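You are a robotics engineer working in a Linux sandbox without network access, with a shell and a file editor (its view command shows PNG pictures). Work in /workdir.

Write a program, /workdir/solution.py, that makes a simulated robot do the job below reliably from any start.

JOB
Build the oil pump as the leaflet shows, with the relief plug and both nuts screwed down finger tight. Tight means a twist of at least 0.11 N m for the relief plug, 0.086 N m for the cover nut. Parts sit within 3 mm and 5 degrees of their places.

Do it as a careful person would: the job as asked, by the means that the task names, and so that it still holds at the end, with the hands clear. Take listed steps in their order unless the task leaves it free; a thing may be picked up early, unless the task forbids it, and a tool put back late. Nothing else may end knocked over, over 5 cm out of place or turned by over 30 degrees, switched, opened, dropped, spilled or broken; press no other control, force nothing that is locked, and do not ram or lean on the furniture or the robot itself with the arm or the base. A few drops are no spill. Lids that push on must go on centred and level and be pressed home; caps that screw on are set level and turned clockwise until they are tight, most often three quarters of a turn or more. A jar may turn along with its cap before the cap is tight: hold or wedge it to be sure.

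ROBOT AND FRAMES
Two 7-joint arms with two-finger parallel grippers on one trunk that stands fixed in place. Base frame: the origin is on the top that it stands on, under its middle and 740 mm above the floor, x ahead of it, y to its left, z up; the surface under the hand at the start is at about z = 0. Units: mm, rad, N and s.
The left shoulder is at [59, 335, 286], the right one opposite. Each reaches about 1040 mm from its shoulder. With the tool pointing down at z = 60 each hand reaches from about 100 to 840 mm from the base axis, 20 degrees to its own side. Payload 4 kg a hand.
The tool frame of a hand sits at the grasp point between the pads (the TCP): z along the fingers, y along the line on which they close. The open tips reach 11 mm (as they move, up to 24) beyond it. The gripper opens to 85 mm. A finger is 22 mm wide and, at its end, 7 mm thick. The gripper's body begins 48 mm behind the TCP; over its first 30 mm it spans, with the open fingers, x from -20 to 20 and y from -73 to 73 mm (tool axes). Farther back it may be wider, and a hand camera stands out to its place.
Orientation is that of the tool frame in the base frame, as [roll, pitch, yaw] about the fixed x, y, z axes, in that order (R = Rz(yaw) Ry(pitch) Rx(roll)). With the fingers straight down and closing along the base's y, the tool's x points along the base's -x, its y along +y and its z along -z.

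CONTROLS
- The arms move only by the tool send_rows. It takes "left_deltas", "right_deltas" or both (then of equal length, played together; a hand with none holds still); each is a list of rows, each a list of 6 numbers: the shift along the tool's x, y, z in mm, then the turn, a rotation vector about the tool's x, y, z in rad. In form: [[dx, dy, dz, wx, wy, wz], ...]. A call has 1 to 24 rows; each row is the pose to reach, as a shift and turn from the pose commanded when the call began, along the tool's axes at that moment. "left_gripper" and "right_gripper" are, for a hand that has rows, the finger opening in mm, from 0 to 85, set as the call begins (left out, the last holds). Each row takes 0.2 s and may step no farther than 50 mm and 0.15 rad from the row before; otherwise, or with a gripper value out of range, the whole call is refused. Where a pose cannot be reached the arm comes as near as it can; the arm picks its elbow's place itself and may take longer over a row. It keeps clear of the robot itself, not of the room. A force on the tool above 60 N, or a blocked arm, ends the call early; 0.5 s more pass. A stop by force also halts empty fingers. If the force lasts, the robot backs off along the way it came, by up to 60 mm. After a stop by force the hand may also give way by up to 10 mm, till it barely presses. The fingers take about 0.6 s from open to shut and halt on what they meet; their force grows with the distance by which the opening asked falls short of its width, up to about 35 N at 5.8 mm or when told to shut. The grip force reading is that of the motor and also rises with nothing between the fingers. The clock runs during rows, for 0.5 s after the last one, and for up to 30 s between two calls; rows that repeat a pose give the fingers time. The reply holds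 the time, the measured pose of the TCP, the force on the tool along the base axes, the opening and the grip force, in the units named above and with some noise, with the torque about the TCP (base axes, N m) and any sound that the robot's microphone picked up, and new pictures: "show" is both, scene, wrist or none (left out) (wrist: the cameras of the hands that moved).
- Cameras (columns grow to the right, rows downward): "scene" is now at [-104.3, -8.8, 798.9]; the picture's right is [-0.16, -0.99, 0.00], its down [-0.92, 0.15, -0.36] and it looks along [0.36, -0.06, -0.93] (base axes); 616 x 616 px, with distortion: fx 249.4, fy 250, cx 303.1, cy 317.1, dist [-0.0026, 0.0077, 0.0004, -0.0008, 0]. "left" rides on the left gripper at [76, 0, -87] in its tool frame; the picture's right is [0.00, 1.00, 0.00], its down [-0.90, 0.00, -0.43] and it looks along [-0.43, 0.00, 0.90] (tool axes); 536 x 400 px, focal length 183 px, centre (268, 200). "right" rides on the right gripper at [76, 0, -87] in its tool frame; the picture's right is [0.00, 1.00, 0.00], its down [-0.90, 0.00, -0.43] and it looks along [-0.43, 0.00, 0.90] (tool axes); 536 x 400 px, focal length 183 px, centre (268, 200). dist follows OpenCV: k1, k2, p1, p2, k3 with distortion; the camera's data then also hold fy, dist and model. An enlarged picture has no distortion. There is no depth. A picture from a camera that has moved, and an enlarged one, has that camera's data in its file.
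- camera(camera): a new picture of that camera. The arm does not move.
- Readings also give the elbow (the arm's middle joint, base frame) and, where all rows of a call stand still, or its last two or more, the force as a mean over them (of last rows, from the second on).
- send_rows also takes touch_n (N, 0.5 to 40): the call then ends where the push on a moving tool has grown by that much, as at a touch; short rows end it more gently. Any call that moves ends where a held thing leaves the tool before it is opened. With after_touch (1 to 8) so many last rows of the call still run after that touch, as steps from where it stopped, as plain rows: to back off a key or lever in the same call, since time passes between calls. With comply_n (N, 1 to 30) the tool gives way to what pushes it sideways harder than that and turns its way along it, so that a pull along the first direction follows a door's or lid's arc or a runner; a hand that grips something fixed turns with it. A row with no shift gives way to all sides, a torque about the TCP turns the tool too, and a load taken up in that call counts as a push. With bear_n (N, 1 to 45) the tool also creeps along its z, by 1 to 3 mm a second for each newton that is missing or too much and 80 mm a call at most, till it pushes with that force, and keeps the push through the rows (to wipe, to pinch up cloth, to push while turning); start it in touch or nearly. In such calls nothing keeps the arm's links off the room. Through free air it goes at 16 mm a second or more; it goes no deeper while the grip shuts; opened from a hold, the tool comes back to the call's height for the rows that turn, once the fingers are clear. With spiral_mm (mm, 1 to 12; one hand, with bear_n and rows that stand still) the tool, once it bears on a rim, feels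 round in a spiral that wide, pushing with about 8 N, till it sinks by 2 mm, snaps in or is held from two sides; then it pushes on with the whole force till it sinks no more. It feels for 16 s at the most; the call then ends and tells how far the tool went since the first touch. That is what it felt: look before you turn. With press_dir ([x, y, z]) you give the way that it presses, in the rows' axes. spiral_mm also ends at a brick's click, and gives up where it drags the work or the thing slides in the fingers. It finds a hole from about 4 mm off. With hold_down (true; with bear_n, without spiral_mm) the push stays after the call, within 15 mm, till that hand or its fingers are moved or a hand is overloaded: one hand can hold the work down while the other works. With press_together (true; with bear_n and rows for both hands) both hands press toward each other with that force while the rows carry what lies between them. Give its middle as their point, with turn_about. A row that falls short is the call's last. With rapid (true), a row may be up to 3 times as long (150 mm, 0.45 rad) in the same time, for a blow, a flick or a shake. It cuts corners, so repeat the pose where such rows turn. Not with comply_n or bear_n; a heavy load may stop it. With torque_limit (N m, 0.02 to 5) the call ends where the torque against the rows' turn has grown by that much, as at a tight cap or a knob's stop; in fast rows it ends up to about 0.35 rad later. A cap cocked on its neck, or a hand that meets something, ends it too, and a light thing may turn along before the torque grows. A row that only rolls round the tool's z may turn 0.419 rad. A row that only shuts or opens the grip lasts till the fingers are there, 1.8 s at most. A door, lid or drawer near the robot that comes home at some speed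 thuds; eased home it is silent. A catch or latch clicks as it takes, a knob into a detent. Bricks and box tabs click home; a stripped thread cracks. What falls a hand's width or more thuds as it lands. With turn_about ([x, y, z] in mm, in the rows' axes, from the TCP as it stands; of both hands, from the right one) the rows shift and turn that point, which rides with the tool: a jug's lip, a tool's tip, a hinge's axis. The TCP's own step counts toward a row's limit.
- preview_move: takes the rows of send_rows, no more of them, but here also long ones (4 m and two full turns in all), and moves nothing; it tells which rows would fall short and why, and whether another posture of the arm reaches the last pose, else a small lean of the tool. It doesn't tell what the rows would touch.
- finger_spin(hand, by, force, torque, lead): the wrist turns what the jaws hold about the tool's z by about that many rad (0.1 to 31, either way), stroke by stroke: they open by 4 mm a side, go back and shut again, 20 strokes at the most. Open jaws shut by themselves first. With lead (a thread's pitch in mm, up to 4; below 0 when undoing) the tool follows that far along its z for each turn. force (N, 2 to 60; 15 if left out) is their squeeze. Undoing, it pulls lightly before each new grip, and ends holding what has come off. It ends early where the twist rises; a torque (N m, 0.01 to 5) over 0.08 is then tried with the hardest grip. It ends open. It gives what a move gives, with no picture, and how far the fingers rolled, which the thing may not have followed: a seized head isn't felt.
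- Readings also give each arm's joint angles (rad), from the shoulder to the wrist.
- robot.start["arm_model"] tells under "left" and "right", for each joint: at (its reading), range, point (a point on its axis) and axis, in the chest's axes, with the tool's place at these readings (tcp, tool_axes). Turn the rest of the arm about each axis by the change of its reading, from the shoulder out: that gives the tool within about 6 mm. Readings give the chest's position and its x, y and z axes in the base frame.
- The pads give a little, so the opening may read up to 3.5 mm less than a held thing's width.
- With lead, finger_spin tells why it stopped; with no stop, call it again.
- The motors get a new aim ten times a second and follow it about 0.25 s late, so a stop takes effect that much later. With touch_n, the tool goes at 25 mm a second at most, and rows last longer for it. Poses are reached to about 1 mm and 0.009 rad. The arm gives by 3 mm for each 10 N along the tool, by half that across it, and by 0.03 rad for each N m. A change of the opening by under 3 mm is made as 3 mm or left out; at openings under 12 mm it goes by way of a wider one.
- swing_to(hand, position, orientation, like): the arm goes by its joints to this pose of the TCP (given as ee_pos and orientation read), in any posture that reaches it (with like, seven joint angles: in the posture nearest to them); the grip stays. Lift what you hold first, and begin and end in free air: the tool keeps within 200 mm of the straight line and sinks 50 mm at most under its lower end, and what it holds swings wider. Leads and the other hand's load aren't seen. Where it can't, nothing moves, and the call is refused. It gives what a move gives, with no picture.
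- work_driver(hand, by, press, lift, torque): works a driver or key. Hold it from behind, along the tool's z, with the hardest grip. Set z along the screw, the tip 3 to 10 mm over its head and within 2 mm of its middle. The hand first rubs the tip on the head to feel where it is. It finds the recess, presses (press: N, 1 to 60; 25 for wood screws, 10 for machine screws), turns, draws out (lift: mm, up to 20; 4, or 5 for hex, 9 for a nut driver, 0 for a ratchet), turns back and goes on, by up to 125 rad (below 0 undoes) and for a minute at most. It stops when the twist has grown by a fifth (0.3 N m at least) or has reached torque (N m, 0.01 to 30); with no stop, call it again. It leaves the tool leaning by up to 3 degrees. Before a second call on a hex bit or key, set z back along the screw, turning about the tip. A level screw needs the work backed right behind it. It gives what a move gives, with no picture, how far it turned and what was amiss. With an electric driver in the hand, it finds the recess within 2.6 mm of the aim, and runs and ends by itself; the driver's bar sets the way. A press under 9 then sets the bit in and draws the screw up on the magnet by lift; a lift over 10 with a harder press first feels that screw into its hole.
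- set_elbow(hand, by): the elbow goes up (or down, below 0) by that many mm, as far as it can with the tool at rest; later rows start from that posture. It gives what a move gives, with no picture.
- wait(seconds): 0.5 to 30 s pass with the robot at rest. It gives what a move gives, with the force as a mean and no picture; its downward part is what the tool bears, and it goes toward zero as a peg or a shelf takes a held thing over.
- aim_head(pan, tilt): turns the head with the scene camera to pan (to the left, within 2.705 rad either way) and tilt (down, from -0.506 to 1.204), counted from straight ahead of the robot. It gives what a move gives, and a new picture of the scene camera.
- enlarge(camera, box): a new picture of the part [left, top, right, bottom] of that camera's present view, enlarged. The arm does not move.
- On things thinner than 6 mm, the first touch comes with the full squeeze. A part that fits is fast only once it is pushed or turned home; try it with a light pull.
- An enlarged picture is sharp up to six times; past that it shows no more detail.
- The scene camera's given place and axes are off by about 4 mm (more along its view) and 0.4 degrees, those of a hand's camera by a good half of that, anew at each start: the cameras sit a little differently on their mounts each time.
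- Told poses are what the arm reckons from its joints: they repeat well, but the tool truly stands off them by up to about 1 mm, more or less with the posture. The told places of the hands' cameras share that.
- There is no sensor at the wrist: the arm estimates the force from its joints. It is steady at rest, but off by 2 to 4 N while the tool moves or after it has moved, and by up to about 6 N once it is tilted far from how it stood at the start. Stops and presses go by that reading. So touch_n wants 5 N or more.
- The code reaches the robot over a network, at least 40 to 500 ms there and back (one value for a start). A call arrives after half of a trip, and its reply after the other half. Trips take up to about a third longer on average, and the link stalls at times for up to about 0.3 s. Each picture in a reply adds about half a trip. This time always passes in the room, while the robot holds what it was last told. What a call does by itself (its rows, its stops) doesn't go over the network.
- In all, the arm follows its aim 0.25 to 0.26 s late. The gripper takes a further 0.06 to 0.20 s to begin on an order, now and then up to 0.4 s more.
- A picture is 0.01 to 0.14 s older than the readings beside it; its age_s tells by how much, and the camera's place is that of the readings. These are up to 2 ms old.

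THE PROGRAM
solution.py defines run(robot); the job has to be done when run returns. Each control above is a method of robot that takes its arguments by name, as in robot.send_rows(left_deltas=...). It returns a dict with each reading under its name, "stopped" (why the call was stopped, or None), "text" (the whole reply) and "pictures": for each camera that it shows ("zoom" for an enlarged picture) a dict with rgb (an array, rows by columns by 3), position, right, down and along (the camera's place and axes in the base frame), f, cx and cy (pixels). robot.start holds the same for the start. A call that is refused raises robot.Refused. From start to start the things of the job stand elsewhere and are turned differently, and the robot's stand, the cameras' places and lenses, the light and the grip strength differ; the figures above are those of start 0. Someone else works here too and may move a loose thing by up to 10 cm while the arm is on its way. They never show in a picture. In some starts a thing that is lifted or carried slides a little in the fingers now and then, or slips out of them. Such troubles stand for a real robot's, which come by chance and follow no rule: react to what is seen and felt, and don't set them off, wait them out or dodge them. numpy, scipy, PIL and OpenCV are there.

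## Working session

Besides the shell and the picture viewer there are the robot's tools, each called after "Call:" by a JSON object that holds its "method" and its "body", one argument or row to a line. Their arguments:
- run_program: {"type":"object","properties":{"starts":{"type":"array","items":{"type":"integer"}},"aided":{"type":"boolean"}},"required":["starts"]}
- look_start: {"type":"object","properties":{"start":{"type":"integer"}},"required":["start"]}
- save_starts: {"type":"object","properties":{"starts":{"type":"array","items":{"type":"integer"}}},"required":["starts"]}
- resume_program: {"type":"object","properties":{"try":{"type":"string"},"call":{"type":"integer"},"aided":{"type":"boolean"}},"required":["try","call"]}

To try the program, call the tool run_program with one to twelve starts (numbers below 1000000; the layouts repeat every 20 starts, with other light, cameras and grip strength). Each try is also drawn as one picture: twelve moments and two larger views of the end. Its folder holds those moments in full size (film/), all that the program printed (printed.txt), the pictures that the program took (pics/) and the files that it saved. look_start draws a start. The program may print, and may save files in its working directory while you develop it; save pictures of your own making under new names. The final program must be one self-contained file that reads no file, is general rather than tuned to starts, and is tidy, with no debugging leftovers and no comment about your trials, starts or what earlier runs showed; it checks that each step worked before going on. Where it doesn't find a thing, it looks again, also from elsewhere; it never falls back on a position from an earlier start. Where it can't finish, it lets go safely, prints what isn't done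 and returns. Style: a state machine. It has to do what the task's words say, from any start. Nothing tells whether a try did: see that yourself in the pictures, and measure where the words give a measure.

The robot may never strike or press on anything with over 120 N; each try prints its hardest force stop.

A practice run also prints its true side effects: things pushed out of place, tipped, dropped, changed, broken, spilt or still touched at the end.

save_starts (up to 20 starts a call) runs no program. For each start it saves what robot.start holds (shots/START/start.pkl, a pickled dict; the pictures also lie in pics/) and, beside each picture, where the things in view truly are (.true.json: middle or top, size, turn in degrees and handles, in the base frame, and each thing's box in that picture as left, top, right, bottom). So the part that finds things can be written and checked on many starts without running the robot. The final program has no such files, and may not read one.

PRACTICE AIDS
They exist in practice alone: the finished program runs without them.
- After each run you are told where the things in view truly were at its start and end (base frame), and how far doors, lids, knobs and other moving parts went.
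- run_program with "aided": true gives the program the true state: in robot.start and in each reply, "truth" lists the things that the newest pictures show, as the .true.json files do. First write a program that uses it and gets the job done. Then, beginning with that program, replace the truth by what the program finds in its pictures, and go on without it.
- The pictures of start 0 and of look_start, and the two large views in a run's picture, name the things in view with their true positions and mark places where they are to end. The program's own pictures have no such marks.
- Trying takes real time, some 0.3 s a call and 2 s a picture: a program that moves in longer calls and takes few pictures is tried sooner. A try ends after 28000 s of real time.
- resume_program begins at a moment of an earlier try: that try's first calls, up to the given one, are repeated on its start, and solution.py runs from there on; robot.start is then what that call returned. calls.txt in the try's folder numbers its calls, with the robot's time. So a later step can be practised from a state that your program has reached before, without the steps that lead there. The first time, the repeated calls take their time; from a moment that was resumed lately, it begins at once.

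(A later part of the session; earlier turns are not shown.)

Call:
{"method": "run_program", "body": {
  "starts": [300,301,302,303,304,305,306,307,308,309,310,311]
}}

```text
start 300: the program ran to its end; ended at 1148 s after 356 calls; force stops 0; side effects: none; picture: runs/063_start300/film.png
truly, at the start (base frame, mm): drive gear middle [188.0, 187.0, 43.0], turned -170.0 degrees; idler gear middle [290.0, 37.0, 13.0], turned 164.0 degrees; relief plunger middle [183.0, -181.0, 10.0], turned -166.0 degrees; relief spring middle [440.0, -20.0, 16.0], turned 156.0 degrees; pump cover middle [540.0, 78.0, 14.0], turned 136.0 degrees; relief plug middle [375.0, -215.0, 11.0], turned -99.0 degrees; cover nut middle [165.0, 30.0, 6.0], turned -73.0 degrees; cover nut middle [376.0, -382.0, 6.0], turned -76.0 degrees; leaflet middle [581.0, -255.0, 133.0], turned -89.0 degrees; pump gear holder middle [272.0, 141.0, 13.0], turned -77.0 degrees; relief valve holder middle [295.0, -285.0, 11.0], turned -90.0 degrees; oil filter middle [680.0, 330.0, 55.0], turned -90.0 degrees; engine oil bottle middle [670.0, 450.0, 112.0], turned -82.0 degrees
truly, at the end (base frame, mm): drive gear middle [300.0, -53.0, 61.0], turned 164.0 degrees; idler gear middle [300.0, -87.0, 45.0], turned 143.0 degrees; relief spring middle [365.0, -70.0, 54.0], turned 151.0 degrees; pump cover middle [300.0, -70.0, 71.0], turned -91.0 degrees; relief plug middle [366.0, -70.0, 82.0], turned -72.0 degrees; cover nut middle [324.0, -122.0, 71.0], turned -116.0 degrees; cover nut middle [276.0, -18.0, 71.0], turned -25.0 degrees
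Trouble: the relief plug is not where it was
The pump is built.

start 301: the program ran to its end; ended at 1081 s after 350 calls; force stops 0; side effects: none; picture: runs/063_start301/film.png
truly, at the start (base frame, mm): drive gear middle [188.0, 139.0, 43.0], turned -167.0 degrees; idler gear middle [257.0, 270.0, 13.0], turned 82.0 degrees; relief plunger middle [193.0, -364.0, 10.0], turned 67.0 degrees; relief spring middle [230.0, -210.0, 16.0], turned 49.0 degrees; pump cover middle [427.0, 234.0, 14.0], turned -90.0 degrees; relief plug middle [413.0, -75.0, 11.0], turned 134.0 degrees; cover nut middle [321.0, -270.0, 16.0], turned -61.0 degrees; cover nut middle [389.0, -209.0, 6.0], turned 160.0 degrees; leaflet middle [610.0, -227.0, 133.0], turned -93.0 degrees; relief valve holder middle [326.0, -330.0, 11.0], turned -95.0 degrees; oil filter middle [680.0, 330.0, 55.0], turned -90.0 degrees; pump gear holder middle [295.0, 145.0, 13.0], turned -90.0 degrees
truly, at the end (base frame, mm): drive gear middle [300.0, -54.0, 61.0], turned 165.0 degrees; pump cover middle [300.0, -71.0, 71.0], turned -89.0 degrees; relief plug middle [366.0, -70.0, 82.0], turned -134.0 degrees; cover nut middle [276.0, -18.0, 71.0], turned -27.0 degrees; cover nut middle [324.0, -122.0, 71.0], turned 169.0 degrees
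The pump is built.

start 302: the program ran to its end; ended at 1311 s after 445 calls; force stops 0; side effects: none; picture: runs/063_start302/film.png
truly, at the start (base frame, mm): drive gear middle [266.0, -237.0, 55.0], turned 78.0 degrees; idler gear middle [184.0, -84.0, 23.0], turned 99.0 degrees; relief plunger middle [445.0, -118.0, 10.0], turned 62.0 degrees; relief spring middle [149.0, -450.0, 6.0], turned 73.0 degrees; pump cover middle [393.0, 22.0, 14.0], turned -136.0 degrees; relief plug middle [312.0, -374.0, 21.0], turned 102.0 degrees; cover nut middle [397.0, -286.0, 6.0], turned 116.0 degrees; cover nut middle [432.0, -384.0, 6.0], turned 102.0 degrees; leaflet middle [613.0, -266.0, 133.0], turned -87.0 degrees; relief valve holder middle [246.0, -416.0, 11.0], turned -107.0 degrees
truly, at the end (base frame, mm): drive gear middle [300.0, -153.0, 61.0], turned 87.0 degrees; idler gear middle [300.0, -187.0, 45.0], turned 75.0 degrees; relief plunger middle [366.0, -170.0, 28.0], turned 33.0 degrees; pump cover middle [300.0, -170.0, 71.0], turned -90.0 degrees; relief plug middle [366.0, -170.0, 82.0], turned 136.0 degrees; cover nut middle [276.0, -118.0, 71.0], turned 140.0 degrees; cover nut middle [324.0, -222.0, 71.0], turned 124.0 degrees; relief valve holder middle [246.0, -416.0, 11.0], turned -107.0 degrees
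The pump is built.

start 303: the program ran to its end; ended at 1370 s after 497 calls; force stops 0; side effects: none; picture: runs/063_start303/film.png
truly, at the start (base frame, mm): drive gear middle [221.0, -193.0, 43.0], turned 60.0 degrees; idler gear middle [147.0, -58.0, 13.0], turned -161.0 degrees; relief plunger middle [426.0, -181.0, 10.0], turned 152.0 degrees; relief spring middle [353.0, -147.0, 28.0], turned -82.0 degrees; pump cover middle [422.0, 90.0, 14.0], turned 39.0 degrees; relief plug middle [375.0, -204.0, 23.0], turned -40.0 degrees; cover nut middle [361.0, -68.0, 6.0], turned -52.0 degrees; leaflet middle [594.0, -357.0, 133.0], turned -82.0 degrees; relief valve holder middle [295.0, -385.0, 11.0], turned -90.0 degrees; oil filter middle [680.0, 230.0, 55.0], turned -90.0 degrees
truly, at the end (base frame, mm): drive gear middle [300.0, -153.0, 61.0], turned 51.0 degrees; relief plunger middle [366.0, -170.0, 28.0], turned 143.0 degrees; relief spring middle [366.0, -169.0, 54.0], turned 140.0 degrees; pump cover middle [299.0, -170.0, 71.0], turned -90.0 degrees; relief plug middle [366.0, -170.0, 82.0], turned 2.0 degrees; cover nut middle [324.0, -222.0, 71.0], turned -70.0 degrees; cover nut middle [276.0, -118.0, 71.0], turned 48.0 degrees
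Trouble: there is no way to take the relief spring as it lies
Trouble: there is no way to take the relief spring as it lies
The pump is built.

start 304: the program ran to its end; ended at 1288 s after 426 calls; force stops 0; side effects: none; picture: runs/063_start304/film.png
truly, at the start (base frame, mm): drive gear middle [448.0, -99.0, 43.0], turned 0.0 degrees; idler gear middle [275.0, 331.0, 19.0], turned 156.0 degrees; relief plunger middle [184.0, 101.0, 10.0], turned 138.0 degrees; relief spring middle [345.0, -283.0, 16.0], turned -109.0 degrees; pump cover middle [523.0, 270.0, 14.0], turned -96.0 degrees; relief plug middle [396.0, -89.0, 11.0], turned -35.0 degrees; cover nut middle [288.0, -216.0, 16.0], turned -145.0 degrees; cover nut middle [321.0, 100.0, 18.0], turned -167.0 degrees; leaflet middle [599.0, -117.0, 133.0], turned -90.0 degrees; pump gear holder middle [304.0, 252.0, 13.0], turned -120.0 degrees; relief valve holder middle [241.0, -192.0, 11.0], turned -90.0 degrees; oil filter middle [680.0, 430.0, 55.0], turned -90.0 degrees; engine oil bottle middle [670.0, 550.0, 112.0], turned -82.0 degrees
truly, at the end (base frame, mm): drive gear middle [300.0, 47.0, 61.0], turned 0.0 degrees; idler gear middle [300.0, 13.0, 45.0], turned 125.0 degrees; pump cover middle [300.0, 29.0, 71.0], turned -90.0 degrees; relief plug middle [366.0, 30.0, 82.0], turned -13.0 degrees; cover nut middle [324.0, -22.0, 71.0], turned -129.0 degrees; cover nut middle [276.0, 82.0, 71.0], turned 169.0 degrees
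Trouble: the idler gear is not where it was
The pump is built.

start 305: the program ran to its end; ended at 1422 s after 452 calls; force stops 0; side effects: none; picture: runs/063_start305/film.png
truly, at the start (base frame, mm): drive gear middle [194.0, 212.0, 43.0], turned 122.0 degrees; idler gear middle [449.0, 31.0, 13.0], turned -117.0 degrees; relief plunger middle [175.0, -175.0, 10.0], turned -55.0 degrees; relief spring middle [228.0, 107.0, 6.0], turned 89.0 degrees; pump cover middle [570.0, 285.0, 14.0], turned 57.0 degrees; relief plug middle [218.0, 5.0, 11.0], turned -88.0 degrees; cover nut middle [295.0, -52.0, 18.0], turned 135.0 degrees; cover nut middle [361.0, -70.0, 8.0], turned -8.0 degrees; oil filter middle [680.0, 430.0, 55.0], turned -90.0 degrees; engine oil bottle middle [670.0, 550.0, 112.0], turned -82.0 degrees; leaflet middle [610.0, -99.0, 133.0], turned -92.0 degrees; pump gear holder middle [295.0, 245.0, 13.0], turned -90.0 degrees; relief valve holder middle [295.0, -185.0, 11.0], turned -90.0 degrees
truly, at the end (base frame, mm): drive gear middle [300.0, 47.0, 61.0], turned 109.0 degrees; idler gear middle [300.0, 13.0, 45.0], turned -125.0 degrees; pump cover middle [299.0, 30.0, 71.0], turned -90.0 degrees; relief plug middle [366.0, 30.0, 82.0], turned 45.0 degrees; cover nut middle [324.0, -22.0, 71.0], turned 125.0 degrees; cover nut middle [276.0, 82.0, 71.0], turned -9.0 degrees
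The pump is built.

start 306: the program ran to its end; ended at 1409 s after 430 calls; force stops 0; side effects: none; picture: runs/063_start306/film.png
truly, at the start (base frame, mm): drive gear middle [330.0, 391.0, 43.0], turned -72.0 degrees; idler gear middle [395.0, 358.0, 13.0], turned 90.0 degrees; relief plunger middle [124.0, 72.0, 10.0], turned -37.0 degrees; relief spring middle [107.0, 186.0, 16.0], turned -52.0 degrees; pump cover middle [387.0, 231.0, 14.0], turned -61.0 degrees; relief plug middle [273.0, -147.0, 11.0], turned 70.0 degrees; cover nut middle [157.0, -210.0, 6.0], turned -74.0 degrees; leaflet middle [430.0, -88.0, 133.0], turned -83.0 degrees; engine oil bottle middle [570.0, 650.0, 112.0], turned -82.0 degrees; oil filter middle [580.0, 530.0, 55.0], turned -90.0 degrees; relief valve holder middle [167.0, -68.0, 11.0], turned -83.0 degrees; pump gear holder middle [195.0, 345.0, 13.0], turned -90.0 degrees
truly, at the end (base frame, mm): drive gear middle [200.0, 147.0, 61.0], turned -132.0 degrees; idler gear middle [200.0, 113.0, 45.0], turned 42.0 degrees; pump cover middle [200.0, 131.0, 71.0], turned -90.0 degrees; relief plug middle [266.0, 130.0, 82.0], turned 91.0 degrees; cover nut middle [224.0, 78.0, 71.0], turned -85.0 degrees; cover nut middle [176.0, 182.0, 71.0], turned -146.0 degrees
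Trouble: the cover nut is not where it was
The pump is built.

start 307: the program ran to its end; ended at 1165 s after 369 calls; force stops 0; side effects: none; picture: runs/063_start307/film.png
truly, at the start (base frame, mm): drive gear middle [217.0, 110.0, 43.0], turned 5.0 degrees; idler gear middle [362.0, 189.0, 25.0], turned -113.0 degrees; relief plunger middle [449.0, 215.0, 10.0], turned -114.0 degrees; relief spring middle [150.0, 231.0, 16.0], turned 38.0 degrees; pump cover middle [541.0, 350.0, 14.0], turned -178.0 degrees; relief plug middle [217.0, 46.0, 11.0], turned 148.0 degrees; cover nut middle [232.0, -195.0, 6.0], turned 147.0 degrees; cover nut middle [398.0, -4.0, 6.0], turned -141.0 degrees; leaflet middle [587.0, -80.0, 133.0], turned -82.0 degrees; relief valve holder middle [295.0, -85.0, 11.0], turned -90.0 degrees; pump gear holder middle [295.0, 345.0, 13.0], turned -90.0 degrees; oil filter middle [680.0, 530.0, 55.0], turned -90.0 degrees; engine oil bottle middle [670.0, 650.0, 112.0], turned -82.0 degrees
truly, at the end (base frame, mm): drive gear middle [300.0, 147.0, 61.0], turned 0.0 degrees; idler gear middle [300.0, 113.0, 45.0], turned -89.0 degrees; relief plunger middle [366.0, 130.0, 28.0], turned -127.0 degrees; pump cover middle [300.0, 129.0, 71.0], turned -89.0 degrees; relief plug middle [366.0, 130.0, 82.0], turned 137.0 degrees; cover nut middle [324.0, 78.0, 71.0], turned 169.0 degrees; cover nut middle [276.0, 182.0, 71.0], turned -160.0 degrees
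Trouble: the pump cover is not where it was
The pump is built.

start 308: the program ran to its end; ended at 1096 s after 357 calls; force stops 0; side effects: none; picture: runs/063_start308/film.png
truly, at the start (base frame, mm): drive gear middle [172.0, 167.0, 43.0], turned 22.0 degrees; idler gear middle [241.0, 344.0, 23.0], turned 3.0 degrees; relief plunger middle [431.0, 46.0, 10.0], turned -13.0 degrees; relief spring middle [247.0, 145.0, 16.0], turned 69.0 degrees; pump cover middle [558.0, 195.0, 14.0], turned -154.0 degrees; relief plug middle [297.0, -290.0, 11.0], turned 95.0 degrees; cover nut middle [402.0, -276.0, 6.0], turned -126.0 degrees; cover nut middle [385.0, -225.0, 6.0], turned -75.0 degrees; leaflet middle [605.0, -199.0, 133.0], turned -95.0 degrees; relief valve holder middle [295.0, -185.0, 11.0], turned -90.0 degrees; oil filter middle [680.0, 430.0, 55.0], turned -90.0 degrees; pump gear holder middle [213.0, 270.0, 13.0], turned -69.0 degrees; engine oil bottle middle [670.0, 550.0, 112.0], turned -82.0 degrees
truly, at the end (base frame, mm): drive gear middle [300.0, 47.0, 61.0], turned 0.0 degrees; idler gear middle [300.0, 13.0, 45.0], turned -18.0 degrees; relief plunger middle [366.0, 30.0, 28.0], turned -31.0 degrees; relief spring middle [366.0, 30.0, 54.0], turned 37.0 degrees; pump cover middle [300.0, 31.0, 71.0], turned -90.0 degrees; relief plug middle [366.0, 30.0, 82.0], turned -163.0 degrees; cover nut middle [276.0, 82.0, 71.0], turned -86.0 degrees; cover nut middle [324.0, -22.0, 71.0], turned -85.0 degrees
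The pump is built.

start 309: the program ran to its end; ended at 1568 s after 454 calls; force stops 0; side effects: none; picture: runs/063_start309/film.png
truly, at the start (base frame, mm): drive gear middle [334.0, 230.0, 43.0], turned 134.0 degrees; idler gear middle [380.0, 400.0, 13.0], turned -82.0 degrees; relief plunger middle [76.0, 44.0, 10.0], turned -158.0 degrees; relief spring middle [315.0, 120.0, 16.0], turned 11.0 degrees; pump cover middle [351.0, 531.0, 14.0], turned 111.0 degrees; relief plug middle [266.0, 176.0, 23.0], turned 68.0 degrees; cover nut middle [100.0, 199.0, 8.0], turned 114.0 degrees; cover nut middle [284.0, -79.0, 6.0], turned -172.0 degrees; oil filter middle [580.0, 630.0, 55.0], turned -90.0 degrees; engine oil bottle middle [570.0, 750.0, 112.0], turned -82.0 degrees; leaflet middle [496.0, 120.0, 133.0], turned -93.0 degrees; relief valve holder middle [195.0, 15.0, 11.0], turned -90.0 degrees; pump gear holder middle [195.0, 445.0, 13.0], turned -90.0 degrees; brake cleaner can middle [580.0, -300.0, 108.0], turned -70.0 degrees; copper grease can middle [570.0, 980.0, 108.0], turned -105.0 degrees
truly, at the end (base frame, mm): drive gear middle [200.0, 247.0, 61.0], turned 155.0 degrees; idler gear middle [200.0, 213.0, 45.0], turned -136.0 degrees; pump cover middle [200.0, 230.0, 71.0], turned -90.0 degrees; relief plug middle [266.0, 230.0, 82.0], turned 75.0 degrees; cover nut middle [176.0, 282.0, 71.0], turned -25.0 degrees; cover nut middle [224.0, 178.0, 71.0], turned -158.0 degrees; pump gear holder middle [195.0, 445.0, 13.0], turned -90.0 degrees
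The pump is built.

start 310: the program ran to its end; ended at 1089 s after 345 calls; force stops 0; side effects: none; picture: runs/063_start310/film.png
truly, at the start (base frame, mm): drive gear middle [322.0, 161.0, 53.0], turned -27.0 degrees; idler gear middle [194.0, 133.0, 13.0], turned -117.0 degrees; relief plunger middle [457.0, -179.0, 10.0], turned -162.0 degrees; relief spring middle [199.0, -150.0, 16.0], turned 178.0 degrees; pump cover middle [601.0, 189.0, 14.0], turned 25.0 degrees; relief plug middle [307.0, -181.0, 11.0], turned -104.0 degrees; cover nut middle [458.0, -122.0, 6.0], turned -113.0 degrees; cover nut middle [361.0, -130.0, 18.0], turned -144.0 degrees; leaflet middle [624.0, -165.0, 133.0], turned -87.0 degrees; pump gear holder middle [297.0, 151.0, 13.0], turned -85.0 degrees; relief valve holder middle [295.0, -285.0, 11.0], turned -90.0 degrees; oil filter middle [680.0, 330.0, 55.0], turned -90.0 degrees; engine oil bottle middle [670.0, 450.0, 112.0], turned -82.0 degrees
truly, at the end (base frame, mm): drive gear middle [300.0, -53.0, 61.0], turned -36.0 degrees; idler gear middle [300.0, -87.0, 45.0], turned -161.0 degrees; relief plunger middle [366.0, -70.0, 28.0], turned -154.0 degrees; relief spring middle [366.0, -70.0, 54.0], turned 171.0 degrees; pump cover middle [300.0, -70.0, 71.0], turned -91.0 degrees; relief plug middle [366.0, -70.0, 82.0], turned -75.0 degrees; cover nut middle [324.0, -122.0, 71.0], turned -115.0 degrees; cover nut middle [276.0, -18.0, 71.0], turned -145.0 degrees
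The pump is built.

start 311: the program ran to its end; ended at 1273 s after 423 calls; force stops 0; side effects: none; picture: runs/063_start311/film.png
truly, at the start (base frame, mm): drive gear middle [508.0, 480.0, 43.0], turned -105.0 degrees; idler gear middle [392.0, 167.0, 19.0], turned 72.0 degrees; relief plunger middle [252.0, 348.0, 10.0], turned -73.0 degrees; relief spring middle [199.0, 60.0, 16.0], turned 90.0 degrees; pump cover middle [662.0, 195.0, 14.0], turned 63.0 degrees; relief plug middle [152.0, 191.0, 21.0], turned 45.0 degrees; cover nut middle [438.0, 245.0, 8.0], turned 131.0 degrees; cover nut middle [188.0, 1.0, 6.0], turned -162.0 degrees; leaflet middle [426.0, -66.0, 133.0], turned -142.0 degrees; pump gear holder middle [411.0, 452.0, 13.0], turned -150.0 degrees; relief valve holder middle [87.0, 148.0, 11.0], turned -149.0 degrees
truly, at the end (base frame, mm): drive gear middle [316.0, 246.0, 61.0], turned -138.0 degrees; idler gear middle [292.0, 221.0, 45.0], turned 102.0 degrees; relief plunger middle [350.0, 187.0, 28.0], turned -134.0 degrees; relief spring middle [351.0, 187.0, 54.0], turned 105.0 degrees; pump cover middle [304.0, 234.0, 71.0], turned -135.0 degrees; relief plug middle [351.0, 187.0, 82.0], turned 31.0 degrees; cover nut middle [324.0, 287.0, 71.0], turned 138.0 degrees; cover nut middle [284.0, 180.0, 71.0], turned -130.0 degrees; brake cleaner can middle [198.0, -410.0, 108.0], turned -115.0 degrees
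The pump is built.
```

```bash
cd /workdir && cmp solution.py dev/final_candidate_4.py && echo same && ls runs/063_start300 runs/063_start300/film && for s in 300 301; do echo == $s; grep -n "finger_spin" runs/063_start$s/calls.txt | cut -c1-260; done; sed -n 1790,2292p solution.py
```

```text
same
runs/063_start300:
calls.txt
film
film.png
pics
printed.txt
solution.py

runs/063_start300/film:
00_0s.png
01_35s.png
02_85s.png
03_124s.png
04_175s.png
05_226s.png
06_326s.png
07_409s.png
08_573s.png
09_715s.png
10_1038s.png
11_1148s.png
== 300
254:254 541.4 s finger_spin
255:255 573.2 s finger_spin
256:256 605.1 s finger_spin
257:257 629.9 s finger_spin
306:306 749.4 s finger_spin
307:307 781.5 s finger_spin
309:309 814.1 s finger_spin
310:310 845.1 s finger_spin
311:311 876.4 s finger_spin
312:312 902.4 s finger_spin
338:338 974.8 s finger_spin
339:339 1006.4 s finger_spin
340:340 1038.1 s finger_spin
341:341 1070.3 s finger_spin
343:343 1102.6 s finger_spin
344:344 1128.1 s finger_spin
== 301
249:249 485.3 s finger_spin
250:250 516.4 s finger_spin
252:252 548.5 s finger_spin
253:253 573.6 s finger_spin
300:300 688.5 s finger_spin
301:301 720.1 s finger_spin
302:302 751.6 s finger_spin
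303:303 783.1 s finger_spin
305:305 816.0 s finger_spin
306:306 841.0 s finger_spin
333:333 910.5 s finger_spin
334:334 942.4 s finger_spin
335:335 973.6 s finger_spin
336:336 1005.1 s finger_spin
337:337 1036.5 s finger_spin
338:338 1062.0 s finger_spin
    CHECK = auto()
    RECOVER = auto()
    FINISH = auto()
    END = auto()


class Job:
    """The state machine. Each state is the method of its name, and returns the next state."""

    def __init__(self, robot):
        self.robot = robot
        self.state = State.START
        self.hands = [Hand(robot, side) for side in ("left", "right")]
        self.hand = None  # the hand at work; any other is parked
        self.scene = Camera(robot, "scene")
        self.bench = Bench([hand.shoulder for hand in self.hands])
        self.steps = list(STEPS)  # those that are still to do
        self.head_aims = itertools.cycle(HEAD_AIMS)
        self.overview = []  # the newest views of the scene camera: a wide one, then enlarged ones
        self.spots = []  # where a part may be
        self.searches = []  # places to look over from above; None for a new survey
        self.plan = self.target = None
        self.failed = []  # the grasps that have failed in this step, as (hand, pose)
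        self.at_seat = False  # whether the part of this step was last known to be at its seat
        self.felt_home = False  # whether it has been felt to be tight, or level with the tower's rim
        self.tight = False  # whether the plunger has stayed high in its bore
        self.put_downs = 0  # how often in a row the part has been put down
        self.efforts = 0

    @property
    def step(self):
        return self.steps[0]

    @property
    def bearing(self):
        return FIRM if self.tight and self.step.at == TOWER_AT else BEARING

    def run(self):
        while self.state is not State.END:
            if self.efforts > MOST_EFFORTS:
                self.state = State.FINISH
            try:
                self.state = getattr(self, self.state.name.lower())()
            except (Trouble, self.robot.Refused) as trouble:
                self.note_trouble(trouble)
                self.state = State.END if self.state is State.FINISH else State.RECOVER
        undone = ", ".join(step.kind.name for step in self.steps)
        print(f"Not done: {undone}." if undone else "The pump is built.")

    # ------------------------------------------------------------------------- getting to know the bench

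    def start(self):
        for hand in self.hands:
            hand.move(at_height(hand.aim, 400))
        for hand in sorted(self.hands, key=lambda hand: -abs(hand.at[1, 3])):
            hand.swing_to(hand.parking)
        return State.SURVEY

    def survey(self):
        """Takes pictures of the whole bench, with the arms out of the way."""
        self.use(None)
        pan, tilt = next(self.head_aims)
        place = camera_pose(self.robot.aim_head(pan=pan, tilt=tilt)["pictures"]["scene"])
        arms = [piece for hand in self.hands for piece in hand.outline()]
        arms += [piece for body in self.bench.robot for piece in body.pieces()]
        wide = self.scene.enlarge(place, np.array([330.0, 0, 0]), 800, arms)
        self.scene.learn_bench(wide, lattice((150, 500, 0), 10) + [270, 0, 0])
        if not any(hand.calibrated for hand in self.hands):
            quality, pump = find_pump(wide)
            if quality < 0.3:
                raise Trouble("the pump is not in view")
            self.bench.pump = pump
        middles = [apply(self.bench.pump.pose, [x, y, 0]) for x in (-320, 20, 360) for y in (-100, 220)]
        self.overview = [wide] + [self.scene.enlarge(place, middle, 225, arms) for middle in middles]
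        return State.MAP

    def map(self):
        """Finds what stands round the pump in the pictures of the survey."""
        bench, (wide, *tiles) = self.bench, self.overview
        bench.leaflet = find_leaflet(wide, bench.pump, bench.leaflet)[1] or bench.leaflet
        bench.holders = find_holders(tiles, bench.pump.middle, [body for body in (bench.pump, bench.leaflet) if body])
        bench.take_in(wide, 11000)
        if not all(hand.calibrated for hand in self.hands):
            return State.CALIBRATE
        self.note_spots(tiles)
        return State.FIND

    def calibrate(self):
        """Measures the pump with each hand's camera, which tells how that camera and the scene camera sit."""
        bench = self.bench
        for hand in [hand for hand in self.hands if not hand.calibrated]:
            middle = ball(apply(bench.pump.pose, [0, 10, 45]))
            views = self.views_of(middle, 90, 4, hand, distance=110, without=bench.pump)
            bare = grown(bench.bare, -4) & (np.linalg.norm(bench.cells - bench.pump.middle, axis=2) < 300)
            hand.camera.learn_bench(hand.look(bench.pump.middle, 400), bench.cells[bare])
            pump = calibrate(bench.pump, views)
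            if support(pump, views) < 0.5:
                raise Trouble(f"the {hand.side} camera does not make out the pump")
            if any(other.calibrated for other in self.hands):
                hand.bias = pump.middle - bench.pump.middle
                hand.aim = hand.at = shifted(hand.at, -hand.bias)
            else:
                told = self.overview[0].told
                self.scene.correction = inverse(told) @ pump.pose @ inverse(bench.pump.pose) @ told
                fit(pump, self.overview[1:], (4, 3, 2, 1.5, 1), FIXED, camera_doubt=HEAD_DOUBT)
                bench.pump = pump
            hand.calibrated = True
        self.search_round(bench.pump.middle)
        return State.MAP

    # ------------------------------------------------------------------------- finding the parts

    def find(self):
        """Looks closely at the likeliest spot, till all parts that are still needed are known."""
        bench, missing = self.bench, self.missing()
        self.spots = [spot for spot in self.spots if set(spot.kinds) & missing and not bench.accounts_for(spot.middle)]
        if not self.spots:
            return State.SEARCH if missing else State.CHOOSE
        spot = max(self.spots, key=self.promise)
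        self.spots = [other for other in self.spots
                      if other.kinds != spot.kinds or spread(other.middle, spot.middle) > 14]
        radius = max(kind.radius for kind in spot.kinds) + spot.reach + 8
        part = recognise(spot, self.views_of(ball(spot.middle), radius, 3), bench)
        if part:
            bench.parts = [other for other in bench.parts if spread(other.middle, part.middle) > 8] + [part]
            self.look_round(part.middle)
        return State.FIND

    def search(self):
        """Looks over another piece of the bench for the parts that are missing."""
        if not self.searches:
            return State.CHOOSE if any(part.shape is self.step.kind for part in self.bench.parts) else State.FINISH
        place = self.searches.pop(0)
        if place is None:
            return State.SURVEY
        if isinstance(place, Spot):
            self.spots.append(place)
        else:
            self.note_spots(self.views_of(ball(place), 150, 1, distance=200, slant=0.0))
        return State.FIND

    def missing(self):
        known = [part.shape for part in self.bench.parts]
        needed = [step.kind for step in self.steps]
        return {kind for kind in needed if known.count(kind) < needed.count(kind)}

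    def promise(self, spot):
        """The cover comes first, since its pieces look like gears; then likely spots near the hand."""
        way = spread(spot.middle, self.hand.at[:3, 3]) if self.hand else 0.0
        return (COVER in spot.kinds) + spot.merit - way / 2000

    def note_spots(self, views):
        self.spots += [spot for view in views for spot in spots_in(view, self.bench, self.missing())]

    def search_round(self, point, first=()):
        """Sets out the search: some places, then all round the pump, the nearest to a point first."""
        pump = self.bench.pump
        hideouts = [Spot((kind,), apply(pump.pose, place), 1.0, max(36.0, kind.radius)) for kind, place in HIDEOUTS]
        places = [place for place in lattice((340, 510, 0), 170) + pump.middle * [1, 1, 0]
                  if place[0] > 60 and spread(place, pump.middle) < 540]
        places.sort(key=lambda place: spread(place, point))
        self.searches = [*first, None, *hideouts, *places, None]

    def look_again(self, kind, point):
        """Sets out the search for a part that has just been left at a point."""
        self.spots.append(Spot((kind,), point, 2.0, 20.0))
        self.search_round(point, [point])

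    # ------------------------------------------------------------------------- moving a part

    def choose(self):
        """Chooses the hand, the grip and the place for the next move of a part."""
        bench, step = self.bench, self.step
        upright = bench.pump.pose @ pose([*step.at, 95], downward(0))
        seaters = [hand for hand in self.hands if not step.lead or hand.strain(upright, any_roll=True) < 1]
        ranked = [(hand, float(hand is not self.hand)) for hand in self.hands]

        def untried(plan):
            return not any(hand is plan.hand and apart(T, plan.grasp) < 45 for hand, T in self.failed)

        options = []
        for part in [part for part in bench.parts if part.shape is step.kind]:
            entries = plans_for(ranked, seaters, bench, part, step, self.put_downs)
            options += itertools.islice((entry for entry in entries if untried(entry[1])), 1)
        if not options:
            self.note_trouble(f"there is no way to take the {step.kind.name} as it lies")
            return State.PUSH_HOME if self.at_seat and step.kind in IN_TOWER else State.DRAG
        self.plan = min(options, key=lambda entry: entry[0])[1]
        return State.GRASP

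    def drag(self):
        """Draws a part that can't be taken to where there is more room. It is then looked for anew."""
        bench = self.bench
        part = next(part for part in bench.parts if part.shape is self.step.kind)
        choices = [] if self.step.entered(part, bench.pump) else drags(self.hands, bench, part)
        for _, (hand, start, way) in itertools.islice(choices, 0, 20, 5):
            self.use(hand)
            over = shifted(start, 3 * UP)
            if travel(hand, bench, backed(over, HOVER), 0.0, then=[start, shifted(start, way)]):
                if not hand.move(over, 8, rest=2, touch_n=8):
                    hand.press([hand.aim] * 5)
                    hand.press(hand.path(hand.aim, shifted(hand.aim, way), 2.5))
                hand.move(backed(hand.aim, HOVER), 15)
                self.look_again(part.shape, part.middle + 0.7 * way)
                break
        bench.parts.remove(part)
        if not self.searches:
            self.search_round(part.middle)
        return State.FIND

    def grasp(self):
        """Makes sure that the part is still there, and takes it."""
        bench, plan, hand, name = self.bench, self.plan, self.plan.hand, self.step.kind.name
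        self.use(hand)
        self.failed.append((hand, plan.grasp))  # till it has worked
        if not travel(hand, bench, backed(plan.grasp, HOVER), plan.opening, then=[plan.grasp]):
            return State.CHOOSE
        bench.parts.remove(plan.part)
        expected = plan.part.middle
        view = hand.look(expected, plan.part.shape.radius + 12)
        quality, plan.part = best_fit([plan.part], [view], CLOSE, RESTING, bench.near(expected, 80))
        if quality < 0.45 or spread(plan.part.middle, expected) > 2.0:
            raise Trouble(f"the {name} is not where it was")
        near = backed(plan.grasp, HOVER - 10)
        if hand.follow(hand.path(hand.aim, near) + hand.path(near, plan.grasp, 10), rest=3, touch_n=8):
            raise Trouble(f"the fingers met something on their way to the {name}")
        aside = (inverse(plan.grasp) @ hand.at)[:3, 3] * [1, 0, 1]
        hand.set_fingers(0)
        if not -4.0 < hand.width - plan.grip.width < 2.5:
            hand.set_fingers(plan.opening)
            raise Trouble(f"the fingers did not close on the {name}")
        self.failed.pop()
        hand.load = plan.part.at(shifted(inverse(plan.grip.tool), -aside))
        if self.step.lead and self.step.entered(plan.part, bench.pump) and hand.is_fast():
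            return State.UNSCREW if self.felt_home else State.SCREW
        return State.CARRY

    def carry(self):
        """Takes the part to just over its seat, or over the place where it is to be put down."""
        hand, self.at_seat, self.felt_home = self.hand, False, False
        targets, to_tool = list(itertools.islice(self.plan.targets, 8)), inverse(hand.load.pose)
        for by_way_of_parking in (False, True):
            if by_way_of_parking:
                park(hand, self.bench)
            for _, self.target in targets:
                over = at_height(self.target, self.step.hover) if self.plan.seats else shifted(self.target, 15 * UP)
                end = at_height(self.target, self.step.let_go) if self.plan.seats else self.target
                if travel(hand, self.bench, over @ to_tool, then=[end @ to_tool]):
                    return State.SEAT if self.plan.seats else State.SET_DOWN
        self.failed.append((hand, self.plan.grasp))
        raise Trouble(f"there is no way to carry the {self.step.kind.name} on")

    def set_down(self):
        """Puts the part down on the bench, to be taken anew."""
        hand, part = self.hand, self.plan.part.at(self.target)
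        self.look_at_load(hand.held.middle)
        for _ in range(3):  # the force reading can tell of a touch in free air
            if hand.held.lowest > part.lowest + 4:
                hand.bring(shifted(self.target, 0.3 * UP), 5)
        if hand.held.lowest > part.lowest + 8:
            raise Trouble(f"something is in the way under the {part.shape.name}")
        self.let_go()
        self.efforts += 1
        self.put_downs += 1
        self.look_again(part.shape, part.middle)
        return State.FIND

    # ------------------------------------------------------------------------- fitting a part

    def seat(self):
        """Lowers the part into its seat; a threaded one is given its first turn."""
        hand, step = self.hand, self.step
        for _ in range(3):
            home = self.line_up()
            hand.move(at_height(home, step.entry + 2.5) @ inverse(hand.load.pose), 8, rest=2)
            self.at_seat = True
            entered = self.start_thread() if step.lead else self.insert(home)
            if entered or not hand.holding:
                break
            hand.move(shifted(hand.aim, UP * (step.hover - hand.held.pose[2, 3])), 10, rest=3)
        else:
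            raise Trouble(f"the {step.kind.name} does not go in")
        if step.lead and hand.holding:
            return State.SCREW
        self.let_go()
        return State.CHECK

    def line_up(self):
        """Measures the part and the pump in one picture and brings them in line. Returns the part's pose at home."""
        hand, bench, step = self.hand, self.bench, self.step
        for _ in range(3):
            view = self.look_at_load(at_height(self.target, step.rim)[:3, 3])
            pump = fit(bench.pump, [view], (1.5, 1.0, 0.6), NEARLY_FIXED, [hand.held] + bench.seated, self.target)
            home = pump.pose @ inverse(bench.pump.pose) @ self.target
            over = at_height(home, step.hover)
            if apart(hand.held.pose, over) < 5:
                break
            hand.move(over @ inverse(hand.load.pose), 10, rest=3)
        return home

    def look_at_load(self, point):
        """A view of the load and of a point under it. Notes how the load sits in the fingers."""
        hand, held = self.hand, self.hand.held
        view = hand.look((held.middle + point) / 2, max(held.shape.radius + 20, 55))
        quality, held = find_in_hand(hand, view, self.bench.near(point, 80))
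        if not hand.holding:
            raise Trouble(f"the {held.shape.name} has left the fingers")
        if quality > 0.35:
            hand.load = held.at(inverse(hand.at) @ held.pose)
        return view

    def insert(self, home):
        """Pushes the part down as far as the fingers can follow, feeling for the way if it meets an edge."""
        hand, step = self.hand, self.step

        def push():
            way = hand.held.pose[2, 3] - step.let_go
            if way > 0 and hand.holding:
                hand.press([hand.aim] * min(int(way / 3) + 6, 24), self.bearing)
            return hand.held.pose[2, 3] < step.inside or not hand.holding

        if push():
            return True
        if step.kind in IN_TOWER:
            for turn in np.arange(7) * 2.4:
                foot = hand.held.pose[2, 3]
                clear = at_height(home, foot + 5 if foot < step.inside + 4 else step.entry + 4)
                hand.move(shifted(clear, 0.7 * level(turn)) @ inverse(hand.load.pose), 8, rest=2)
                if push():
                    return True
            return hand.held.pose[2, 3] < step.inside + 4
        if step.kind in TWISTS:
            axis = apply(hand.held.pose, [*HANDLES[step.kind][0].at, 0])
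            hand.press([about(axis, UP * TWISTS[step.kind] * np.sin(t)) @ hand.aim for t in np.linspace(0, TURN, 21)])
            if push():
                return True
        hand.press([hand.aim] * 3, spiral_mm=3)
        return push()

    def start_thread(self):
        """Sets the part on its thread, turns it half round and tries it with a light pull."""
        hand = self.hand
        hand.press([hand.aim] * 5, self.bearing)
        turns = np.arange(1, 15) / 14 * min(3.5, 2.8 - hand.roll_sign * hand.joints[6])
        hand.press([hand.aim @ pose(rotation=rot(UP * turn)) for turn in turns], self.bearing)
        return hand.is_fast()

    def screw(self):
        """Turns the part till it is tight. If the hand strays, it is set back on the part's axis between turns."""
        hand, step = self.hand, self.step
        start, way = hand.at, hand.held.pose[2, 3] - step.home
        for turns in range(1, 11):
            ended = hand.spin(TURN, step.lead, step.torque)
            self.felt_home = "twist" in ended
            if ended:
                break
            upright = rot(swing(hand.at[:3, 2], start[:3, 2])) @ hand.at[:3, :3]
            on_axis = pose(start[:3, 3] - UP * min(turns * step.lead, way), upright)
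            if apart(hand.at, on_axis) > 3:
                hand.move(on_axis, 4, rest=2)
        if not self.felt_home:
            self.failed.append((hand, hand.at))
        self.let_go()
        return State.CHECK

    def unscrew(self):
        """Takes off a part that has got tight before it is home, to set it on anew."""
        hand, step = self.hand, self.step
        for _ in range(4):
            hand.spin(-24.0, -step.lead)
            if hand.width < self.plan.grip.width + 2.5:
                return State.CARRY
        self.let_go()
        raise Trouble(f"the {step.kind.name} does not come off")

    def push_home(self):
        """Rubs and pushes the top of a part that stands out of the tower with the shut fingers."""
        hand, part = self.hand, self.bench.parts[-1]
        top = np.r_[self.target[:2, 3], part.pose[2, 3] + part.shape.high[2]]
        poses = [pose(top + UP * (tip_reach(0) + 14), downward(turn)) for turn in np.arange(12) * TURN / 12]
        poses.sort(key=lambda T: apart(hand.aim, T) + 1000 * hand.strain(T))
        if any(travel(hand, self.bench, T, 0.0) for T in poses[:3]):
            hand.press([hand.aim] * 8)
            hand.press([shifted(hand.aim, 2 * np.sin(turn / 4) * level(turn)) for turn in np.linspace(0, 2 * TURN, 24)])
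            hand.press([hand.aim] * 12, FIRM)
            self.felt_home = hand.at[2, 3] - tip_reach(0) < TOWER_TOP + 3
            hand.move(backed(hand.aim, HOVER), 15)
        if not self.felt_home:
            self.note_trouble(f"the {part.shape.name} can't be pushed in")
            return State.CHOOSE
        self.bench.parts.remove(part)
        return State.CHECK

    def check(self):
        """Looks whether the part is home."""
        bench, step, self.at_seat = self.bench, self.step, False
        part = Body(step.kind, at_height(self.target, step.home))
        upper = apply(part.pose, step.kind.points[step.kind.points[:, 2] > step.kind.middle[2]][::5])
        others, radius = bench.things(), step.kind.radius + 12
        standing = part.at(at_height(self.target, step.entry))  # the hand keeps clear of this, in case it isn't home
        bench.seated.append(standing)
        try:
            if step.kind in IN_TOWER:
                views = self.views_of(upper, radius, 1, self.hand, without=standing, slant=0.0)
                views += self.views_of(ball(standing.pose[:3, 3]), radius, 1, self.hand, without=standing)
            else:
                views = self.views_of(upper, radius, 2, self.hand, without=standing)
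        finally:
            bench.seated.remove(standing)
        quality, part = find_in_seat(step, part.pose, views, others)
        foot = part.pose[2, 3]
        if step.kind.colour == "grey":  # like the pump, whose own edges make a poor or too deep a fit
            present = quality > 0.5 and foot > step.home - 4
        else:
            present = quality > 0.3 and colour_share(part, views, others) > 0.4
        if not present:
            raise Trouble(f"the {step.kind.name} is not in its seat")
        if step.kind in IN_TOWER:  # level with the rim will do, since the next part drives it on
            home = self.felt_home or foot + step.kind.high[2] < TOWER_TOP - 3
        else:
            home = foot < step.home + 2.5 and (self.felt_home or not step.lead)
        if not home:
            self.note_trouble(f"the {step.kind.name} is not home")
            bench.parts.append(part)
            self.at_seat = True
            return State.PUSH_HOME if step.kind in IN_TOWER and foot < step.let_go + 4 else State.CHOOSE
        if step.kind is PLUNGER:
            self.tight = foot > step.home + 12
        bench.seated.append(part.at(at_height(part.pose, step.home)))
        self.steps.pop(0)
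        self.efforts, self.put_downs, self.failed, self.felt_home = 0, 0, [], False
        return State.FIND if self.steps else State.FINISH

    # ------------------------------------------------------------------------- when things go wrong, and the end

    def recover(self):
        """Puts a part that is still held back where it was; else parks the hand and looks for the part."""
        hand = self.hand
        if not all(hand.calibrated for hand in self.hands):
            return State.SURVEY
        if hand and hand.holding:
            self.plan.seats, self.plan.targets = False, iter([(0.0, self.plan.part.pose)])
            return State.CARRY
        if hand:
            if hand.load and self.plan.seats and spread(hand.held.middle, self.target[:3, 3]) < 80:
                self.at_seat = True  # it may have fallen in
            hand.load = None
            self.search_round(hand.at[:3, 3], [hand.at[:3, 3] * [1, 1, 0]])
            self.use(None)
        return State.CHECK if self.at_seat else State.FIND

    def finish(self):
        """Sets down what is still held, and parks the hands."""
        if self.hand and self.hand.holding:
            held = self.hand.held
            self.hand.bring(shifted(held.pose, -UP * held.lowest), 10)
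            self.let_go()
        self.use(None)
        return State.END

    # ------------------------------------------------------------------------- shared by the states

    def note_trouble(self, trouble):
        print(f"Trouble: {trouble}")
        self.efforts += 1
        self.put_downs = 0

    def use(self, hand):
        """Parks the hand at work, unless it is the one that is wanted and its arm is in a good posture."""
        if self.hand and (self.hand is not hand or hand.wound_up):
            park(self.hand, self.bench)
        self.hand = hand

    def let_go(self):
        hand = self.hand
        hand.set_fingers(self.plan.grip.width + RELEASE)
        hand.load = None
        hand.move(backed(hand.aim, HOVER), 15)

    def look_round(self, point):
        """If something unknown may stand near a point, takes a wide view of it with the hand at work."""
        if self.hand.calibrated and self.bench.risk(point + lattice((140, 140, 0), 20)):
            self.bench.take_in(self.hand.look(point, 400))

    def views_of(self, points, radius, count, hand=None, **options):
        """Views of some points from different sides, by a given hand or else by the one that is best placed."""
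        def ease(hand):
            return next(viewpoints(hand, self.bench, points, **options), (np.inf,))[0] + (hand is not self.hand)

        self.use(hand or min(self.hands, key=ease))
        views = []
        for _ in range(count):
            choices = itertools.islice(viewpoints(self.hand, self.bench, points, views, **options), 0, 40, 5)
            if any(travel(self.hand, self.bench, T, 85.0) for _, T in choices):
                views.append(self.hand.look(points.mean(0), radius))
                self.look_round(points.mean(0))
        if not views:
            raise Trouble("no hand gets a view of the place")
        return views


def run(robot):
    Job(robot).run()
```

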